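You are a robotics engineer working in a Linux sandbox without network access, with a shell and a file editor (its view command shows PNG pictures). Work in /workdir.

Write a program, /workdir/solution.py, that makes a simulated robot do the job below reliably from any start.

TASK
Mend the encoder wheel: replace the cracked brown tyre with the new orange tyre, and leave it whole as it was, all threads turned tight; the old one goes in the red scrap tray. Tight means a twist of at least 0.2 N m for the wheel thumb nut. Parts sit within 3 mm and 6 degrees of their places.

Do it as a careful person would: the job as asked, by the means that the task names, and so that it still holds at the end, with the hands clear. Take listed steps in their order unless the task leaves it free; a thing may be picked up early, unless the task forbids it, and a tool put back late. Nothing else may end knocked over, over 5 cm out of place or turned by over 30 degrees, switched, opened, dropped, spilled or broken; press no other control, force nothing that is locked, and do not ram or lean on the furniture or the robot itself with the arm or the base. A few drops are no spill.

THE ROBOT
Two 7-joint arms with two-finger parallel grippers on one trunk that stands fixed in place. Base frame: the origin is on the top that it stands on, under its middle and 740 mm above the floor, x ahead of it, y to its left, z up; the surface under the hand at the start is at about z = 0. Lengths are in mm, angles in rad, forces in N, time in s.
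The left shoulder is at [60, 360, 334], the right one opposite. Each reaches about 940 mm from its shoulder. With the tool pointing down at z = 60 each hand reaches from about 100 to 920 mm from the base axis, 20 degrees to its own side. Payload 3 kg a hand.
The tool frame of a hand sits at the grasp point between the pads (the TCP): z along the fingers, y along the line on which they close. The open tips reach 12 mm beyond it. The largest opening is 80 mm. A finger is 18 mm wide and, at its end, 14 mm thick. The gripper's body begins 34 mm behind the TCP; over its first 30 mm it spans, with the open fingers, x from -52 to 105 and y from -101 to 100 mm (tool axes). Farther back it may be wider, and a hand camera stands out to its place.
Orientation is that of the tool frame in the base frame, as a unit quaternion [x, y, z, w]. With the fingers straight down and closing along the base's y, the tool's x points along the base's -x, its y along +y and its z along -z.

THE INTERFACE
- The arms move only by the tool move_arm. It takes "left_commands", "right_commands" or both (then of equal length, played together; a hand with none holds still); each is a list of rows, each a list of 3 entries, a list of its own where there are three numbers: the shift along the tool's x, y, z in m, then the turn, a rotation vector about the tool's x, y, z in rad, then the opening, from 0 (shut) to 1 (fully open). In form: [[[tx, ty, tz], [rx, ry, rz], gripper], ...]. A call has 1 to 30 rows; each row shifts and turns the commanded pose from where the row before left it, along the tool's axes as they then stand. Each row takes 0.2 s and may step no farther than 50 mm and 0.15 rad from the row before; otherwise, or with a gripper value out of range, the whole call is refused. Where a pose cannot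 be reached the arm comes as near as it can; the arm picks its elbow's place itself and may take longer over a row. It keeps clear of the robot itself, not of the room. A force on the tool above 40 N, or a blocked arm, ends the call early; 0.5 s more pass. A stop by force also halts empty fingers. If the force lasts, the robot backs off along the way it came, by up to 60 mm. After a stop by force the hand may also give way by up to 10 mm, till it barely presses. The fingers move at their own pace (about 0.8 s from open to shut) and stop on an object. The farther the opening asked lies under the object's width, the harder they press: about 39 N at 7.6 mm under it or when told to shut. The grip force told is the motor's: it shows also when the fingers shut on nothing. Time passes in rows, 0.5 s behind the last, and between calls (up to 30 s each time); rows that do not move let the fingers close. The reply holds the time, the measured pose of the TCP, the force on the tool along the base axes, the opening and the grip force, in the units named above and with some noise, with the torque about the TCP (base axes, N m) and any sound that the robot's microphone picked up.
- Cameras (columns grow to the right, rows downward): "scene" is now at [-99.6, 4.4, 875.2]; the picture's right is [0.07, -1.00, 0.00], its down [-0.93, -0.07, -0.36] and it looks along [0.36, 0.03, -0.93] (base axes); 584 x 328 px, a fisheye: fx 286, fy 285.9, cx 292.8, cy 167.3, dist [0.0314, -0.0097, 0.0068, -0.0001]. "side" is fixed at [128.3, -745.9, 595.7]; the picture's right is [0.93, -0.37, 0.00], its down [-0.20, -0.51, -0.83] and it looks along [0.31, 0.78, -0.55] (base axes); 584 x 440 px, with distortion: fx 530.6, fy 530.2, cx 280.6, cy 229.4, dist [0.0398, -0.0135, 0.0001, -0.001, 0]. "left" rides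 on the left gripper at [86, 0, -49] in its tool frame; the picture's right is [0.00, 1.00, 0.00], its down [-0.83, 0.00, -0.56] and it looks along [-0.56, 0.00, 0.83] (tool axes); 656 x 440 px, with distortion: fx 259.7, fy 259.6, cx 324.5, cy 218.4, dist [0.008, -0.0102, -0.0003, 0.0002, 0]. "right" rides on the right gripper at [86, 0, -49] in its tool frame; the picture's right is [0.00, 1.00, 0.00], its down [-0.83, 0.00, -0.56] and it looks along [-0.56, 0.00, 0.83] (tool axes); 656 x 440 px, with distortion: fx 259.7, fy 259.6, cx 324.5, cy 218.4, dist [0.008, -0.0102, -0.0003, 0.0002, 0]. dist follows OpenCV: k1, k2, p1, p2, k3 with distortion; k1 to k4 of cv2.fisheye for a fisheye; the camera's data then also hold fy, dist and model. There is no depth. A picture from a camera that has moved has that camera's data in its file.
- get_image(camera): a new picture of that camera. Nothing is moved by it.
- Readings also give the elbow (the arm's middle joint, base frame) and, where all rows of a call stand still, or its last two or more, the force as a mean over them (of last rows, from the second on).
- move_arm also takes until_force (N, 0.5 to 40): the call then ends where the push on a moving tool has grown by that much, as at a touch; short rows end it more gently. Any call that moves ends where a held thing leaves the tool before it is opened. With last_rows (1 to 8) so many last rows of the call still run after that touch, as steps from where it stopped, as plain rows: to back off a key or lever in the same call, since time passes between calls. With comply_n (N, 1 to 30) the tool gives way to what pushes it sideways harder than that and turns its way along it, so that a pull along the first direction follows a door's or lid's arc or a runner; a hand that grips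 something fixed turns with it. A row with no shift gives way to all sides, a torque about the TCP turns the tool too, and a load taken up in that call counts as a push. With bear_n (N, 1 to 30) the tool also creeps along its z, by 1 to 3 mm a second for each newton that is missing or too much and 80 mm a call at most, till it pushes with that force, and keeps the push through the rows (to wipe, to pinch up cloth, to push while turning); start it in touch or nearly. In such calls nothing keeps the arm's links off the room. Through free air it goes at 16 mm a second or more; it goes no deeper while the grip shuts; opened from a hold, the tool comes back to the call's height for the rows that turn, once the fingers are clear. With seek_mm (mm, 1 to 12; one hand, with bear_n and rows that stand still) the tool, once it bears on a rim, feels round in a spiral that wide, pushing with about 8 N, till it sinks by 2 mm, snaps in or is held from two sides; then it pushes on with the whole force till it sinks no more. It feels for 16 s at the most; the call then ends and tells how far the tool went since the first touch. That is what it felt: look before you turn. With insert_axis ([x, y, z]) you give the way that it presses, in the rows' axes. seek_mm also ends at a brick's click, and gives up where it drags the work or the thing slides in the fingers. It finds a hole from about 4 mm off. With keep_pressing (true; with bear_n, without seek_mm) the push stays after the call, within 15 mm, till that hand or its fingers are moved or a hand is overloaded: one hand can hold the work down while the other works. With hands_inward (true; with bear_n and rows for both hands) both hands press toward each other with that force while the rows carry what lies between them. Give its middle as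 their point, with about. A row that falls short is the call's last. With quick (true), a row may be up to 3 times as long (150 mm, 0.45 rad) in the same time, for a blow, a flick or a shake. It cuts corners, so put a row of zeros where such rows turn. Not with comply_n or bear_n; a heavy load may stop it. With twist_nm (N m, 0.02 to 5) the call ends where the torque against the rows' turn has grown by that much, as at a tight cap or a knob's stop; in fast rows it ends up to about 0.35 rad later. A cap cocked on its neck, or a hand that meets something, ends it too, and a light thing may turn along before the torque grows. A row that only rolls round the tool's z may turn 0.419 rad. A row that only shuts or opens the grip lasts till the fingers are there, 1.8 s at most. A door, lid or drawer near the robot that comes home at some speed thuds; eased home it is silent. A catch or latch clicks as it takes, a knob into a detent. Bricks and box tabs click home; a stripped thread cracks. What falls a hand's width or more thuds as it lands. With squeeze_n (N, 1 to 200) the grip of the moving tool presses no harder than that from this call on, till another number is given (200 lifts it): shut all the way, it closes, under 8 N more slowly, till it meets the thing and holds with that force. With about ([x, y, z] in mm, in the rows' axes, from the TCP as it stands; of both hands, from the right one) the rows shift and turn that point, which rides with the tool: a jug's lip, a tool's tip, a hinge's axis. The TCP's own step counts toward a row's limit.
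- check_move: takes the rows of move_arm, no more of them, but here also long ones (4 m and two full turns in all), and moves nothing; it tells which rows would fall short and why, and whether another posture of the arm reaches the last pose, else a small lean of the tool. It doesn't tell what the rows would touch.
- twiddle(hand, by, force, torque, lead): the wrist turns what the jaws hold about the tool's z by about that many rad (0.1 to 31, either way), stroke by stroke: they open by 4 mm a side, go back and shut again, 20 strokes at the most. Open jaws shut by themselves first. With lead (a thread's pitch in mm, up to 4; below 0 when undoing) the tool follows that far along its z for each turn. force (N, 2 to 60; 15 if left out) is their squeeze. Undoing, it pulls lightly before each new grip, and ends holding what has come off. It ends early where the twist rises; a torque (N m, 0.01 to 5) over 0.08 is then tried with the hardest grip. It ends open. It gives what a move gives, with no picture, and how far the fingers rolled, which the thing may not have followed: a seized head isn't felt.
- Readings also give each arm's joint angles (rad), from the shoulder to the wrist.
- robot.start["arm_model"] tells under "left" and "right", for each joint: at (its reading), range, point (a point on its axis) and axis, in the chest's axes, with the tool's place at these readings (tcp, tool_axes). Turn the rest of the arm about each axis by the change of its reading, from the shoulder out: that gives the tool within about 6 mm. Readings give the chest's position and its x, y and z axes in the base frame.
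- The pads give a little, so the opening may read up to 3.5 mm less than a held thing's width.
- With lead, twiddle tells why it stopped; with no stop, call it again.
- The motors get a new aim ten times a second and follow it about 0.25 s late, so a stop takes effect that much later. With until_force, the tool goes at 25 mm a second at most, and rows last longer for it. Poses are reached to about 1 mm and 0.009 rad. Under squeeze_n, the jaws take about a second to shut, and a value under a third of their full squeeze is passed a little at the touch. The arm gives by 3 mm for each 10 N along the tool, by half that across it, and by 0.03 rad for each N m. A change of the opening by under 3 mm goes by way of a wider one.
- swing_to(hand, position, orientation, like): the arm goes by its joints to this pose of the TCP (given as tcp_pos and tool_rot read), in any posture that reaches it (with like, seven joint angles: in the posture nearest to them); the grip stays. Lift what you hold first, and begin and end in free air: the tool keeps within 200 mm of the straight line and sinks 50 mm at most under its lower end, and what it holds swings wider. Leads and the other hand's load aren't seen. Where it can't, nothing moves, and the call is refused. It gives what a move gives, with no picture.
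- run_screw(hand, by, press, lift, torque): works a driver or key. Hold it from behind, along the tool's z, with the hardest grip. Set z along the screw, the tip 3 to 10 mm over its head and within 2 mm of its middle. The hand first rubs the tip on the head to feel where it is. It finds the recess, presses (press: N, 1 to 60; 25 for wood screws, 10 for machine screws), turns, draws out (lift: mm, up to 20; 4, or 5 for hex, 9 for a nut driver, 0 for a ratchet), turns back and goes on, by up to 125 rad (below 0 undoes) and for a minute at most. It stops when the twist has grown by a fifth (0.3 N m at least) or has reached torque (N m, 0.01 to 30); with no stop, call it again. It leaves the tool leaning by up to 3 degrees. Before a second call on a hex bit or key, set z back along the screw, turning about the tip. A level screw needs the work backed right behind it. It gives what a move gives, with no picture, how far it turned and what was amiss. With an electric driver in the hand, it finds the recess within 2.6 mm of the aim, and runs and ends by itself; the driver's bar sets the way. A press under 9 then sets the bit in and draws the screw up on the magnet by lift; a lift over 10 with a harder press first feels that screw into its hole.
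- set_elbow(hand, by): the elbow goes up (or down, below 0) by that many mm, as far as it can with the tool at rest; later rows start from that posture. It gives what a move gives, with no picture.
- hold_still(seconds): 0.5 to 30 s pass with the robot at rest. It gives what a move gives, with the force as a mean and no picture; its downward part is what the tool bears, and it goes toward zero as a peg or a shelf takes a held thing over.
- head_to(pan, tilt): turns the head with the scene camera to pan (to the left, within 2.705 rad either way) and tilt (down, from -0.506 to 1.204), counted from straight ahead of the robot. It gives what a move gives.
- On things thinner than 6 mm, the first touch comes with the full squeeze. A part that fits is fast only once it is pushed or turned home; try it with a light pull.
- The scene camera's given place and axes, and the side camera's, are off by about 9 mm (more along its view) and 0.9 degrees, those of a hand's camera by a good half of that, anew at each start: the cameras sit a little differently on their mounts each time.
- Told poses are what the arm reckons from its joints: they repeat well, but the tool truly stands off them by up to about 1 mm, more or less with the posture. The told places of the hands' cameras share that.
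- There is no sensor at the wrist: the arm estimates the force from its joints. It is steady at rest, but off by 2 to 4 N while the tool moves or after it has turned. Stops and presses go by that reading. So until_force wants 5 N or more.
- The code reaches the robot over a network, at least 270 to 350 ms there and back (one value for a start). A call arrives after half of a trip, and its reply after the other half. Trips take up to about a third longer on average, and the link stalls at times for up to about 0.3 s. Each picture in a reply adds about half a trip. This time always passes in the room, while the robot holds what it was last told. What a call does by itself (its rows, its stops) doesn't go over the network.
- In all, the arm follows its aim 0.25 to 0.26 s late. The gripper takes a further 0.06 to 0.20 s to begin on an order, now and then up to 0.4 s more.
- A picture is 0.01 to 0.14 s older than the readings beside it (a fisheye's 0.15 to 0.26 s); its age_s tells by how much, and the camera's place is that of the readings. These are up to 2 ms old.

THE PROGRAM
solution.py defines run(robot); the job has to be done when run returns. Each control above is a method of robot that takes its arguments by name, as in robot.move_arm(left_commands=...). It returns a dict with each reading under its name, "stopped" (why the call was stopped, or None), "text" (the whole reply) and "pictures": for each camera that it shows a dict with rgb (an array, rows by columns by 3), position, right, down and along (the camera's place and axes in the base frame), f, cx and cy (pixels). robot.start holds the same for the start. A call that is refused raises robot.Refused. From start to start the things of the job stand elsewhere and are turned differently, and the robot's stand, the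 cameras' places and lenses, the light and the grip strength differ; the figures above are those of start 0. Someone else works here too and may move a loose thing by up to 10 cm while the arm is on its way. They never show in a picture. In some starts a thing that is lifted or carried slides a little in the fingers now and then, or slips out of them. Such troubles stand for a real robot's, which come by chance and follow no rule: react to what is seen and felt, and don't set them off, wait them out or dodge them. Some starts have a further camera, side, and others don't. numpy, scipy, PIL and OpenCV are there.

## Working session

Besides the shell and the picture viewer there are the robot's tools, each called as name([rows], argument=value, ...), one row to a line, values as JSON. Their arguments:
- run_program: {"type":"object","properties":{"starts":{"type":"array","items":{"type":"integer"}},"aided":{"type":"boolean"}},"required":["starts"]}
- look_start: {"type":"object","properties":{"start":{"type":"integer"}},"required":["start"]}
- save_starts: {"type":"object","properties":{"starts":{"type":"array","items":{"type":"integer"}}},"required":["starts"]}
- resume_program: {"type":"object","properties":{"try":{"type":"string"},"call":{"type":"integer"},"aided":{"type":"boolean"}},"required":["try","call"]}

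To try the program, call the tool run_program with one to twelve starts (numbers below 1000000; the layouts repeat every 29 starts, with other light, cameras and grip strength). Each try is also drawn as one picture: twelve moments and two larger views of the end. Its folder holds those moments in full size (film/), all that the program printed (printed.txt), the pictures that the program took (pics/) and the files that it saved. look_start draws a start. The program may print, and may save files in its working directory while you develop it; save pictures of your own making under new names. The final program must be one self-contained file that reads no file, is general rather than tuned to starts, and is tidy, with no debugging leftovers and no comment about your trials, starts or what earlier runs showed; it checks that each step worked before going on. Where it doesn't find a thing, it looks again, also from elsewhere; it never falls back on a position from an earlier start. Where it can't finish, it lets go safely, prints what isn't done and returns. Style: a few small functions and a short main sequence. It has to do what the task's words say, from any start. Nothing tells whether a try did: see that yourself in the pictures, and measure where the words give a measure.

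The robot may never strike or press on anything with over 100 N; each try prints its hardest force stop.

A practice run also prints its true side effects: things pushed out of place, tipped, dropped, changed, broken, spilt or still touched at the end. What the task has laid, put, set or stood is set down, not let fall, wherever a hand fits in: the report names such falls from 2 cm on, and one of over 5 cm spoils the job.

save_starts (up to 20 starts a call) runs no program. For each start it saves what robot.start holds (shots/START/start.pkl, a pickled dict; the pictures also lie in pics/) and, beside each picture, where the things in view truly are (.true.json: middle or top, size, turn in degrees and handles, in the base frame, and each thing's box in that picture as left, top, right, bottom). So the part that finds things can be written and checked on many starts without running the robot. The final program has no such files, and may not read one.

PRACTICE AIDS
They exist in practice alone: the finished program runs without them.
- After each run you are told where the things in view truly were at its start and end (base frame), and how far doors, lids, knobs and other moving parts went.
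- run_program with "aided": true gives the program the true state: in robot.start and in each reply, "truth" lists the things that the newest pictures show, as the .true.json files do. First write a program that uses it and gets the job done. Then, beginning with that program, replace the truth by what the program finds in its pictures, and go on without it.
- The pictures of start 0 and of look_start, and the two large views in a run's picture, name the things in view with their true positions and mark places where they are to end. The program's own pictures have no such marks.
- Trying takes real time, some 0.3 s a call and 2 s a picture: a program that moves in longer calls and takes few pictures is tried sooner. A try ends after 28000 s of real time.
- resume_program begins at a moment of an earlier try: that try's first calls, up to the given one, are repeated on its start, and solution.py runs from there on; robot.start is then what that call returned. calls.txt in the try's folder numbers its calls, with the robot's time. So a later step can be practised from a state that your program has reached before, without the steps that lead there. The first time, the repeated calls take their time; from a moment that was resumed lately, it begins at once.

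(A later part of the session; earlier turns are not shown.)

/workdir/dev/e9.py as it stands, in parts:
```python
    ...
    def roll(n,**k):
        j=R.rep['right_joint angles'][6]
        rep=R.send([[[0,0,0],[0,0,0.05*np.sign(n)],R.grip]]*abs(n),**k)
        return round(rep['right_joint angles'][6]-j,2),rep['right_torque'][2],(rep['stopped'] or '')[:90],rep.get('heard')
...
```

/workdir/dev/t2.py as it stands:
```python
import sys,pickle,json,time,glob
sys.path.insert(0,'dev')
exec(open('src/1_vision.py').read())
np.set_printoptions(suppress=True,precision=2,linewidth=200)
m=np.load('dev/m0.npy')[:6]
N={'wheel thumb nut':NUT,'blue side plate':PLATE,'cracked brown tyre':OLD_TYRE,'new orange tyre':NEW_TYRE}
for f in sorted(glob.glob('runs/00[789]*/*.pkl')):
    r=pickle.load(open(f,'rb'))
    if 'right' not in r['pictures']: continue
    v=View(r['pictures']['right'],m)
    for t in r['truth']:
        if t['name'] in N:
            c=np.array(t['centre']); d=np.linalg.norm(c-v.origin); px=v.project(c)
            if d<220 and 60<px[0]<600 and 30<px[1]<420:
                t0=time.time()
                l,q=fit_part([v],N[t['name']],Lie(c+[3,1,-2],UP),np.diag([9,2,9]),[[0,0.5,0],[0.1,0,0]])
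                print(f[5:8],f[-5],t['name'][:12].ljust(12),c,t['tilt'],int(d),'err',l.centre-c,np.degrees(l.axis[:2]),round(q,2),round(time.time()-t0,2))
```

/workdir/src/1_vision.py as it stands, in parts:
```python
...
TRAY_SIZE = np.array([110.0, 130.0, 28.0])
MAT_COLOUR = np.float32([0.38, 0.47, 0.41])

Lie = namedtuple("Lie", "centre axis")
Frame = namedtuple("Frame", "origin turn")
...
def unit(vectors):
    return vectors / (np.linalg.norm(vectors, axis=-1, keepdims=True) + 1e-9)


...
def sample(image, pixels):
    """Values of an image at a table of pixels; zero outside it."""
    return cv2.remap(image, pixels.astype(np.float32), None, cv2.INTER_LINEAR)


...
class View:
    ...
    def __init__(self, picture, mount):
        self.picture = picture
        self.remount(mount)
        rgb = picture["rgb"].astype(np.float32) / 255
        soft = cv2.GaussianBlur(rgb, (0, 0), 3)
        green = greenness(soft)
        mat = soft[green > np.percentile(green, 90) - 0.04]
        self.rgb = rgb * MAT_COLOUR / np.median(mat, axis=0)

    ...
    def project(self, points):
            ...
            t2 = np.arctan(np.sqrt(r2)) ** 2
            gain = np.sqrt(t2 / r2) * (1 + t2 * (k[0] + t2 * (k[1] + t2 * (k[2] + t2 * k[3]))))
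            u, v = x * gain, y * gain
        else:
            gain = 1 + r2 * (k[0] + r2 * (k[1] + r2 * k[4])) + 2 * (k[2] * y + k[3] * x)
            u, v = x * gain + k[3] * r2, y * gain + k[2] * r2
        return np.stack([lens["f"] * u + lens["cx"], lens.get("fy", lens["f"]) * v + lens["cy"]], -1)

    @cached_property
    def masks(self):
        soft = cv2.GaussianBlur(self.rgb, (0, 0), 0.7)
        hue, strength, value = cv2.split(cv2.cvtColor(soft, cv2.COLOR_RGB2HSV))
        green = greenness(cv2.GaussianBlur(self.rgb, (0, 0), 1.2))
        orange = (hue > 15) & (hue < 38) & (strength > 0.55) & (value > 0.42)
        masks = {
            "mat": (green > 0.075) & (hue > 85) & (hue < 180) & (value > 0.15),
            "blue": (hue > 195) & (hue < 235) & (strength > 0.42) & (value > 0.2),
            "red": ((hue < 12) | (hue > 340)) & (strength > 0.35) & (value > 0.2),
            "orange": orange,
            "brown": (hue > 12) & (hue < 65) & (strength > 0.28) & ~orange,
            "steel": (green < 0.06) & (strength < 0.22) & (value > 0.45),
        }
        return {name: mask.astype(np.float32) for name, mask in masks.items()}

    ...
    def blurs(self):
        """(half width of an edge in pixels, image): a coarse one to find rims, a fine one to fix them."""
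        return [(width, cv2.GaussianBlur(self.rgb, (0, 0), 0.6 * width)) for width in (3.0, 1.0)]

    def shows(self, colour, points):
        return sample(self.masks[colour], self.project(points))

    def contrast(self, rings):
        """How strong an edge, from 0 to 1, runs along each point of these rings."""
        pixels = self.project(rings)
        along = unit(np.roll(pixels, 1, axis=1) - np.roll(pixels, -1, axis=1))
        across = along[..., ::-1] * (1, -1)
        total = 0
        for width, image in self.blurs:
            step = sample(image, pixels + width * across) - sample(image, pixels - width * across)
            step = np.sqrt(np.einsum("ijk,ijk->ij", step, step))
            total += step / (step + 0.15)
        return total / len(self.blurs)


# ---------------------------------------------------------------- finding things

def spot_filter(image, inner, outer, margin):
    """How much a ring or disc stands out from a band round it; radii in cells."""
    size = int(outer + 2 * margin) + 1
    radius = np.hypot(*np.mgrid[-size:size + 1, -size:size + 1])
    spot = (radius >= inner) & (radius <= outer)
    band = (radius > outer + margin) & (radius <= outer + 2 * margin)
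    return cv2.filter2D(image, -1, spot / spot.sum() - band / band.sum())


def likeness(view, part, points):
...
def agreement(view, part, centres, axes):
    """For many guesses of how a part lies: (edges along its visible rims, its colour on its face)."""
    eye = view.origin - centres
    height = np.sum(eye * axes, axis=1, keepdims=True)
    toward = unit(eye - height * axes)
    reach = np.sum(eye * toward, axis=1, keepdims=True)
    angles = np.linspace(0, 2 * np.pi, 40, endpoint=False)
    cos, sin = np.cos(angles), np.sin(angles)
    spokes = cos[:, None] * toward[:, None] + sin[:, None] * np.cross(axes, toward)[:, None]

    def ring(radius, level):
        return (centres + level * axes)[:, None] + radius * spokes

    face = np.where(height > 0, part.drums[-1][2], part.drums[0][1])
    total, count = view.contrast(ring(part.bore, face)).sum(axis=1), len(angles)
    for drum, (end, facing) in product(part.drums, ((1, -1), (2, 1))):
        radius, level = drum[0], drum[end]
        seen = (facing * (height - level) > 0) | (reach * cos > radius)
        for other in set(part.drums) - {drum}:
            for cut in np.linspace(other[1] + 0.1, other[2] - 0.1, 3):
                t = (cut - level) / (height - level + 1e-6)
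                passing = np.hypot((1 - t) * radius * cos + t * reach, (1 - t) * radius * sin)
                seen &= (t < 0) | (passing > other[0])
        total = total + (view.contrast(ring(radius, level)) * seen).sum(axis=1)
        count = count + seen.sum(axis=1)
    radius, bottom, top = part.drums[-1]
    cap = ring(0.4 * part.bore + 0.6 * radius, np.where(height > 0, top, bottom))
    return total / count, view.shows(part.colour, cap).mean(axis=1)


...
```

View /workdir/dev/a.png

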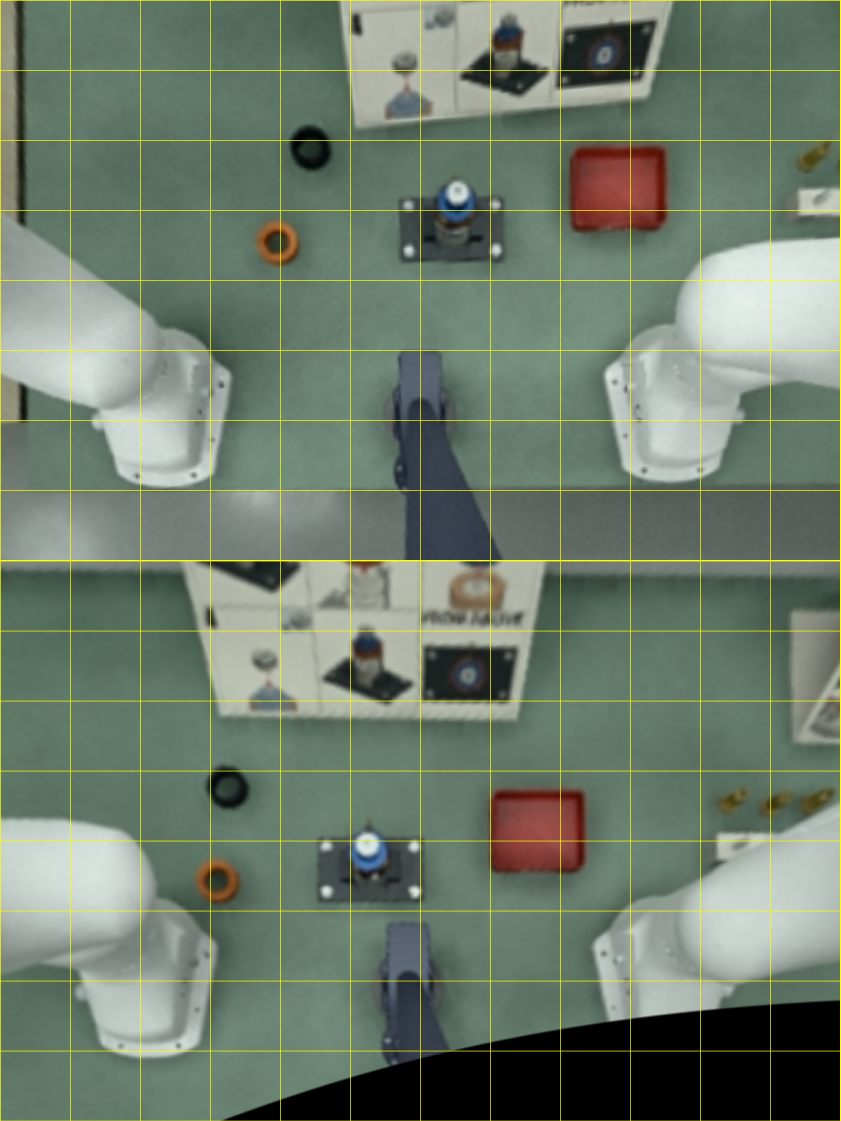

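```bash
cd /workdir && python3 - <<'E'
s=open('src/1_vision.py').read()
s=s.replace('orange = (hue > 15) & (hue < 38) & (strength > 0.55) & (value > 0.42)','orange = (hue > 15) & (hue < 36) & (strength > 0.55) & (value > 0.24)')
s=s.replace('"mat": (green > 0.075) & (hue > 85) & (hue < 180) & (value > 0.15)','"mat": (green > 0.08) & (hue > 85) & (hue < 180) & (value > 0.15)')
s=s.replace('"blue": (hue > 195) & (hue < 235) & (strength > 0.42) & (value > 0.2)','"blue": (hue > 195) & (hue < 235) & (strength > 0.38) & (value > 0.17)')
s=s.replace('"steel": (green < 0.06) & (strength < 0.22) & (value > 0.45)','"steel": (green < 0.09) & (strength < 0.2) & (value > 0.3)')
s=s.replace('''        return [(width, cv2.GaussianBlur(self.rgb, (0, 0), 0.6 * width)) for width in (3.0, 1.0)]''','''        plain = np.where(self.masks["brown"][..., None] > 0, PLAIN_BROWN, self.rgb)
        return [(width, cv2.GaussianBlur(plain, (0, 0), 0.6 * width)) for width in (3.0, 1.0)]''')
s=s.replace('MAT_COLOUR = np.float32([0.38, 0.47, 0.41])\n','MAT_COLOUR = np.float32([0.38, 0.47, 0.41])\nPLAIN_BROWN = np.float32([0.24, 0.14, 0.05])\n')
open('src/1_vision.py','w').write(s)
E
python3 dev/t2.py | grep -v "wheel thumb.* 8\.\]\|blue side.* 7\.\]" | grep "008\|009\|007 [abjk]"; python3 dev/t1.py | head -29 | cut -c1-170
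```

```text
007 a blue side pl [270. -50.  91.] 0 108 err [ 0.57 -0.4  -0.3 ] [-0.57 -1.43] 0.46 0.17
007 a wheel thumb  [270. -50. 118.] 1 93 err [ 0.88  0.52 -0.07] [-0.09 -0.91] 0.58 0.15
007 a cracked brow [270. -50.  76.] 0 119 err [3.27 2.99 0.87] [9.82 5.69] 0.3 0.08
007 b blue side pl [270. -50.  91.] 0 118 err [0.89 0.18 0.18] [0.13 0.53] 0.49 0.16
007 b wheel thumb  [270. -50. 133.] 1 93 err [ 0.8   0.04 -0.31] [-0.35 -0.73] 0.56 0.15
007 b cracked brow [270. -50.  76.] 0 130 err [ 3.24  3.   -0.47] [9.12 5.69] 0.31 0.08
007 j blue side pl [269. -50. 124.] 1 93 err [ 1.87  0.45 -1.53] [-0.35  1.33] 0.53 0.16
007 j cracked brow [270. -50.  76.] 0 125 err [ 0.67  0.2  -1.15] [-1.94  0.68] 0.44 0.08
007 k blue side pl [290. -50. 150.] 1 94 err [ 1.52 -0.6  -1.02] [-0.26  0.82] 0.54 0.16
007 k cracked brow [270. -50.  76.] 0 136 err [-0.04 -0.03 -0.3 ] [-0.89 -0.17] 0.53 0.08
008 c cracked brow [270. -50.  76.] 0 115 err [ 0.54 -0.14 -1.2 ] [-1.53  0.44] 0.48 0.08
008 d cracked brow [270. -50.  76.] 0 90 err [ 0.73 -0.25 -0.86] [-1.34 -0.35] 0.44 0.08
008 e cracked brow [270. -50.  76.] 0 90 err [ 2.64  0.84 -1.65] [-1.46 -0.34] 0.41 0.08
008 f cracked brow [270. -50. 133.] 0 91 err [6.03 2.81 4.99] [15.53 -2.25] 0.4 0.08
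008 g cracked brow [294. -50. 148.] 0 90 err [11.96 -1.    2.96] [15.75 -3.02] 0.32 0.08
008 h cracked brow [ 316. -285.   48.] 0 87 err [1.75 2.24 6.15] [16.84  5.64] 0.31 0.09
008 i cracked brow [ 316. -284.   12.] 0 130 err [-0.62  0.21  1.56] [0.16 0.9 ] 0.23 0.09
008 l new orange t [249. 197.   8.] 0 112 err [-0.38  0.47 -0.03] [0.6  0.36] 0.55 0.09
008 m new orange t [249. 197.   8.] 0 92 err [ 0.54  0.28 -0.69] [-1.63  0.46] 0.43 0.09
008 n new orange t [271. -50. 123.] 0 93 err [0.95 0.21 0.23] [-1.02  0.07] 0.37 0.09
008 o new orange t [271. -50.  97.] 0 93 err [ 0.47  0.12 -0.25] [-0.74 -1.37] 0.37 0.09
009 a new orange t [270. -50.  76.] 1 96 err [ 1.43  1.17 -0.85] [-1.81  0.05] 0.41 0.09
009 b new orange t [269. -51.  76.] 1 93 err [ 2.07 -0.15 -1.22] [-1.01  0.5 ] 0.42 0.09
009 c new orange t [270. -50.  76.] 0 138 err [-1.74  0.19  2.15] [-0.   2.6] 0.52 0.09
009 d new orange t [270. -50.  76.] 0 127 err [-0.95  0.54  0.86] [-1.23  2.42] 0.51 0.09
009 e new orange t [270. -50.  76.] 0 117 err [-0.44 -0.4   0.14] [-1.69 -1.83] 0.5 0.09
009 f new orange t [270. -50.  76.] 0 118 err [-0.85  0.56  0.46] [-1.26  1.98] 0.48 0.09
009 g new orange t [270. -50.  76.] 0 118 err [-0.83  0.54  0.43] [-1.22  1.94] 0.49 0.09
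009 h new orange t [270. -50.  76.] 0 138 err [-0.66 -0.47  0.73] [-2.15 -1.75] 0.53 0.09
0 (array([2., 6.]), np.float64(0.0)) (array([-2., 11.]), np.float64(-0.0)) [array([-1.,  3.])] 0.95
1 (array([18., -6.]), np.float64(0.0)) (array([15., -5.]), np.float64(-0.0)) [array([14., -3.])] 0.93
2 (array([-2., -6.]), np.float64(0.0)) (array([-4., -2.]), np.float64(-0.0)) [array([-6., -8.])] 0.95
3 (array([-8., 14.]), np.float64(0.0)) (array([-11.,  20.]), np.float64(-0.0)) [array([-7.,  8.])] 0.9
4 (array([14., 10.]), np.float64(0.0)) (array([ 6., 18.]), np.float64(-0.0)) [array([17.,  2.])] 0.71
5 (array([-4., 22.]), np.float64(0.0)) (array([-9., 21.]), np.float64(-0.0)) [array([-7., 24.])] 0.94
6 (array([-26.,  -6.]), np.float64(0.0)) (array([-28.,  -4.]), np.float64(-0.0)) [array([-28., -10.])] 0.91
7 (array([0., 4.]), np.float64(0.0)) (array([-1.,  8.]), np.float64(-0.0)) [array([-4.,  0.])] 0.95
8 (array([-26.,   2.]), np.float64(0.0)) (array([-33.,   7.]), np.float64(-0.0)) [array([-29.,  -8.])] 0.93
9 (array([-26.,   8.]), np.float64(0.0)) (array([-33.,  10.]), np.float64(-0.0)) [array([-27.,   5.]), array([ 315., -249.])] 0.95
10 (array([26.,  8.]), np.float64(0.0)) (array([21.,  3.]), np.float64(-0.0)) [array([20.,  4.])] 0.81
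11 (array([ 2., 10.]), np.float64(0.0)) (array([-9., 12.]), np.float64(-0.0)) [array([6., 9.])] 0.89
12 (array([ 2., -4.]), np.float64(0.0)) (array([ 1., -4.]), np.float64(-0.0)) [array([ 1., -7.])] 0.98
13 (array([-14.,  20.]), np.float64(0.0)) (array([-19.,  25.]), np.float64(0.02)) [array([-15.,  16.])] 0.79
14 (array([  0., -14.]), np.float64(0.0)) (array([ -9., -11.]), np.float64(-0.0)) [array([  2., -15.])] 0.86
15 (array([  8., -10.]), np.float64(0.0)) (array([  7., -10.]), np.float64(0.02)) [array([  4., -13.])] 0.88
16 (array([2., 4.]), np.float64(0.0)) (array([-5.,  4.]), np.float64(-0.0)) [array([1., 2.])] 0.95
17 (array([4., 8.]), np.float64(0.0)) (array([-4., 14.]), np.float64(-0.0)) [array([3., 4.])] 0.92
18 (array([ 22., -10.]), np.float64(0.0)) (array([19., -8.]), np.float64(-0.0)) [array([ 19., -15.])] 0.83
19 (array([12., 12.]), np.float64(0.0)) (array([10., 11.]), np.float64(-0.0)) [array([ 9., 13.])] 0.96
20 (array([12., -6.]), np.float64(0.0)) (array([  7., -11.]), np.float64(-0.0)) [array([ 7., -5.])] 0.97
21 (array([-14., -14.]), np.float64(0.0)) (array([-17.,  -9.]), np.float64(0.02)) [array([-18., -17.])] 0.91
22 (array([ 2., -2.]), np.float64(0.0)) (array([0., 1.]), np.float64(-0.0)) [array([ 1., -6.])] 0.85
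23 (array([ 22., -10.]), np.float64(0.0)) (array([16., -9.]), np.float64(-0.0)) [array([ 21., -11.])] 0.32
24 (array([ 2., -4.]), np.float64(0.0)) (array([ -2., -12.]), np.float64(-0.0)) [array([-1., -1.])] 0.97
25 (array([0., 0.]), np.float64(-0.03)) (array([-9.,  0.]), np.float64(-0.0)) [array([-4.,  0.])] 0.93
26 (array([-12.,  22.]), np.float64(0.0)) (array([-15.,  23.]), np.float64(-0.0)) [array([-14.,  22.])] 0.93
27 (array([38.,  4.]), np.float64(0.0)) (array([32., -6.]), np.float64(-0.02)) [array([40., 11.])] 0.98
28 (array([10., -8.]), np.float64(0.0)) (array([  5., -12.]), np.float64(-0.0)) [array([  8., -10.])] 0.89
```

```bash
cd /workdir && python3 - <<'E'
s=open('src/1_vision.py').read()
a=s.index('    @cached_property\n    def blurs'); b=s.index('# ---------------------------------------------------------------- finding things')
s=s[:a]+'''    def shows(self, colour, points):
        return sample(self.masks[colour], self.project(points))

    def blurred(self, colour, width):
        """The picture with a colour's mask as a fourth channel, blurred for edges of this half width."""
        if (colour, width) not in self.blurs:
            plain = np.where(self.masks["brown"][..., None] > 0, PLAIN_BROWN, self.rgb)
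            image = np.dstack([plain, self.masks[colour]])
            self.blurs[colour, width] = cv2.GaussianBlur(image, (0, 0), 0.6 * width)
        return self.blurs[colour, width]

    def contrast(self, colour, rings):
        """How strong an edge of this colour, from 0 to 1, runs along each point of these rings."""
        pixels = self.project(rings)
        along = unit(np.roll(pixels, 1, axis=1) - np.roll(pixels, -1, axis=1))
        across = along[..., ::-1] * (1, -1)
        total = 0
        for width in (3.0, 1.0):
            a, b = (sample(self.blurred(colour, width), pixels + side * across) for side in (width, -width))
            if width > 1:
                coloured = np.minimum(0.2 + 1.5 * np.maximum(a, b)[..., 3], 1)
            step = np.linalg.norm((a - b)[..., :3], axis=-1)
            total += step / (step + 0.15)
        return coloured * total / 2


'''+s[b:]
s=s.replace("        self.picture = picture\n","        self.picture, self.blurs = picture, {}\n")
s=s.replace("view.contrast(ring(","view.contrast(part.colour, ring(")
open('src/1_vision.py','w').write(s)
E
python3 dev/t2.py | grep -v "wheel thumb.* 8\.\]\|blue side.* 7\.\]" | grep "008\|009\|007 [abcdejk]"
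```

```text
007 a blue side pl [270. -50.  91.] 0 108 err [ 0.53 -0.48 -0.29] [-0.59 -1.37] 0.43 0.21
007 a wheel thumb  [270. -50. 118.] 1 93 err [ 0.71  0.24 -0.23] [-0.08 -0.87] 0.52 0.2
007 a cracked brow [270. -50.  76.] 0 119 err [1.91 0.68 1.68] [27.19  1.47] 0.18 0.13
007 b blue side pl [270. -50.  91.] 0 118 err [ 0.69 -0.13 -0.11] [0.14 0.93] 0.47 0.21
007 b wheel thumb  [270. -50. 133.] 1 93 err [ 0.6  -0.21 -0.44] [-0.17 -0.8 ] 0.5 0.2
007 b cracked brow [270. -50.  76.] 0 130 err [ 1.63  1.99 -6.14] [7.47 5.68] 0.2 0.12
007 c blue side pl [270. -50.  91.] 0 126 err [0.71 0.08 0.  ] [-1.34  0.95] 0.47 0.21
007 c wheel thumb  [269. -50. 143.] 0 92 err [ 0.86 -0.24 -0.06] [-0.31 -0.06] 0.66 0.2
007 c cracked brow [270. -50.  76.] 0 137 err [-0.68 -0.06 -1.12] [-21.4    0.84] 0.27 0.12
007 d blue side pl [270. -50.  91.] 0 114 err [0.1  0.16 1.03] [-0.8   0.19] 0.52 0.21
007 d wheel thumb  [289. -50. 143.] 0 92 err [ 0.47 -0.01  0.03] [-0.38  0.12] 0.66 0.2
007 d cracked brow [270. -50.  76.] 0 127 err [ 0.4   0.54 -7.44] [-14.52  -0.12] 0.23 0.12
007 e blue side pl [270. -50.  91.] 0 178 err [ 1.97  0.67 -0.86] [-0.48 -0.73] 0.43 0.21
007 e wheel thumb  [ 220. -161.  101.] 1 92 err [ 0.87 -0.33  0.07] [0.4  0.56] 0.53 0.2
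007 e cracked brow [270. -50.  76.] 0 183 err [-4.2   2.62 -9.34] [23.83  5.54] 0.28 0.12
007 j blue side pl [269. -50. 124.] 1 93 err [ 2.02  0.47 -1.6 ] [-0.51  1.14] 0.5 0.21
007 j cracked brow [270. -50.  76.] 0 125 err [ 0.58  0.21 -1.28] [-1.44  0.61] 0.39 0.12
007 k blue side pl [290. -50. 150.] 1 94 err [ 1.67 -0.58 -1.1 ] [-0.41  0.68] 0.52 0.21
007 k cracked brow [270. -50.  76.] 0 136 err [-0.04 -0.06 -0.25] [-0.82 -0.16] 0.5 0.12
008 c cracked brow [270. -50.  76.] 0 115 err [ 0.5  -0.14 -1.14] [-1.59  0.43] 0.47 0.12
008 d cracked brow [270. -50.  76.] 0 90 err [ 2.21  0.61 -1.92] [-0.54 -1.86] 0.42 0.12
008 e cracked brow [270. -50.  76.] 0 90 err [ 2.45  0.61 -1.88] [-0.75 -1.78] 0.39 0.12
008 f cracked brow [270. -50. 133.] 0 91 err [-0.41  0.52  0.26] [0.86 0.53] 0.29 0.12
008 g cracked brow [294. -50. 148.] 0 90 err [-0.03  0.04  0.14] [0.55 0.58] 0.31 0.12
008 h cracked brow [ 316. -285.   48.] 0 87 err [-0.65  0.28  0.21] [0.66 0.62] 0.24 0.12
008 i cracked brow [ 316. -284.   12.] 0 130 err [-0.57  0.21  1.51] [0.13 0.88] 0.22 0.12
008 l new orange t [249. 197.   8.] 0 112 err [-0.4   0.47 -0.02] [0.58 0.39] 0.55 0.12
008 m new orange t [249. 197.   8.] 0 92 err [ 0.53  0.26 -0.68] [-1.61  0.46] 0.43 0.12
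008 n new orange t [271. -50. 123.] 0 93 err [1.05 0.14 0.16] [-1.01  0.05] 0.37 0.12
008 o new orange t [271. -50.  97.] 0 93 err [ 0.39  0.22 -0.22] [-0.76 -1.15] 0.36 0.12
009 a new orange t [270. -50.  76.] 1 96 err [ 0.65  0.41 -0.45] [-1.07 -1.15] 0.39 0.12
009 b new orange t [269. -51.  76.] 1 93 err [ 1.26  0.28 -0.57] [-1.36 -0.98] 0.4 0.12
009 c new orange t [270. -50.  76.] 0 138 err [-1.71  0.2   2.1 ] [0.07 2.62] 0.51 0.13
009 d new orange t [270. -50.  76.] 0 127 err [-1.08  0.53  0.99] [-1.02  2.24] 0.49 0.13
009 e new orange t [270. -50.  76.] 0 117 err [-0.73  0.52  0.43] [-0.59  3.32] 0.47 0.13
009 f new orange t [270. -50.  76.] 0 118 err [-0.76  0.56  0.39] [-1.38  1.92] 0.47 0.12
009 g new orange t [270. -50.  76.] 0 118 err [-0.8   0.54  0.43] [-1.32  1.96] 0.47 0.12
009 h new orange t [270. -50.  76.] 0 138 err [-0.71 -0.5   0.81] [-1.89 -1.62] 0.52 0.13
```

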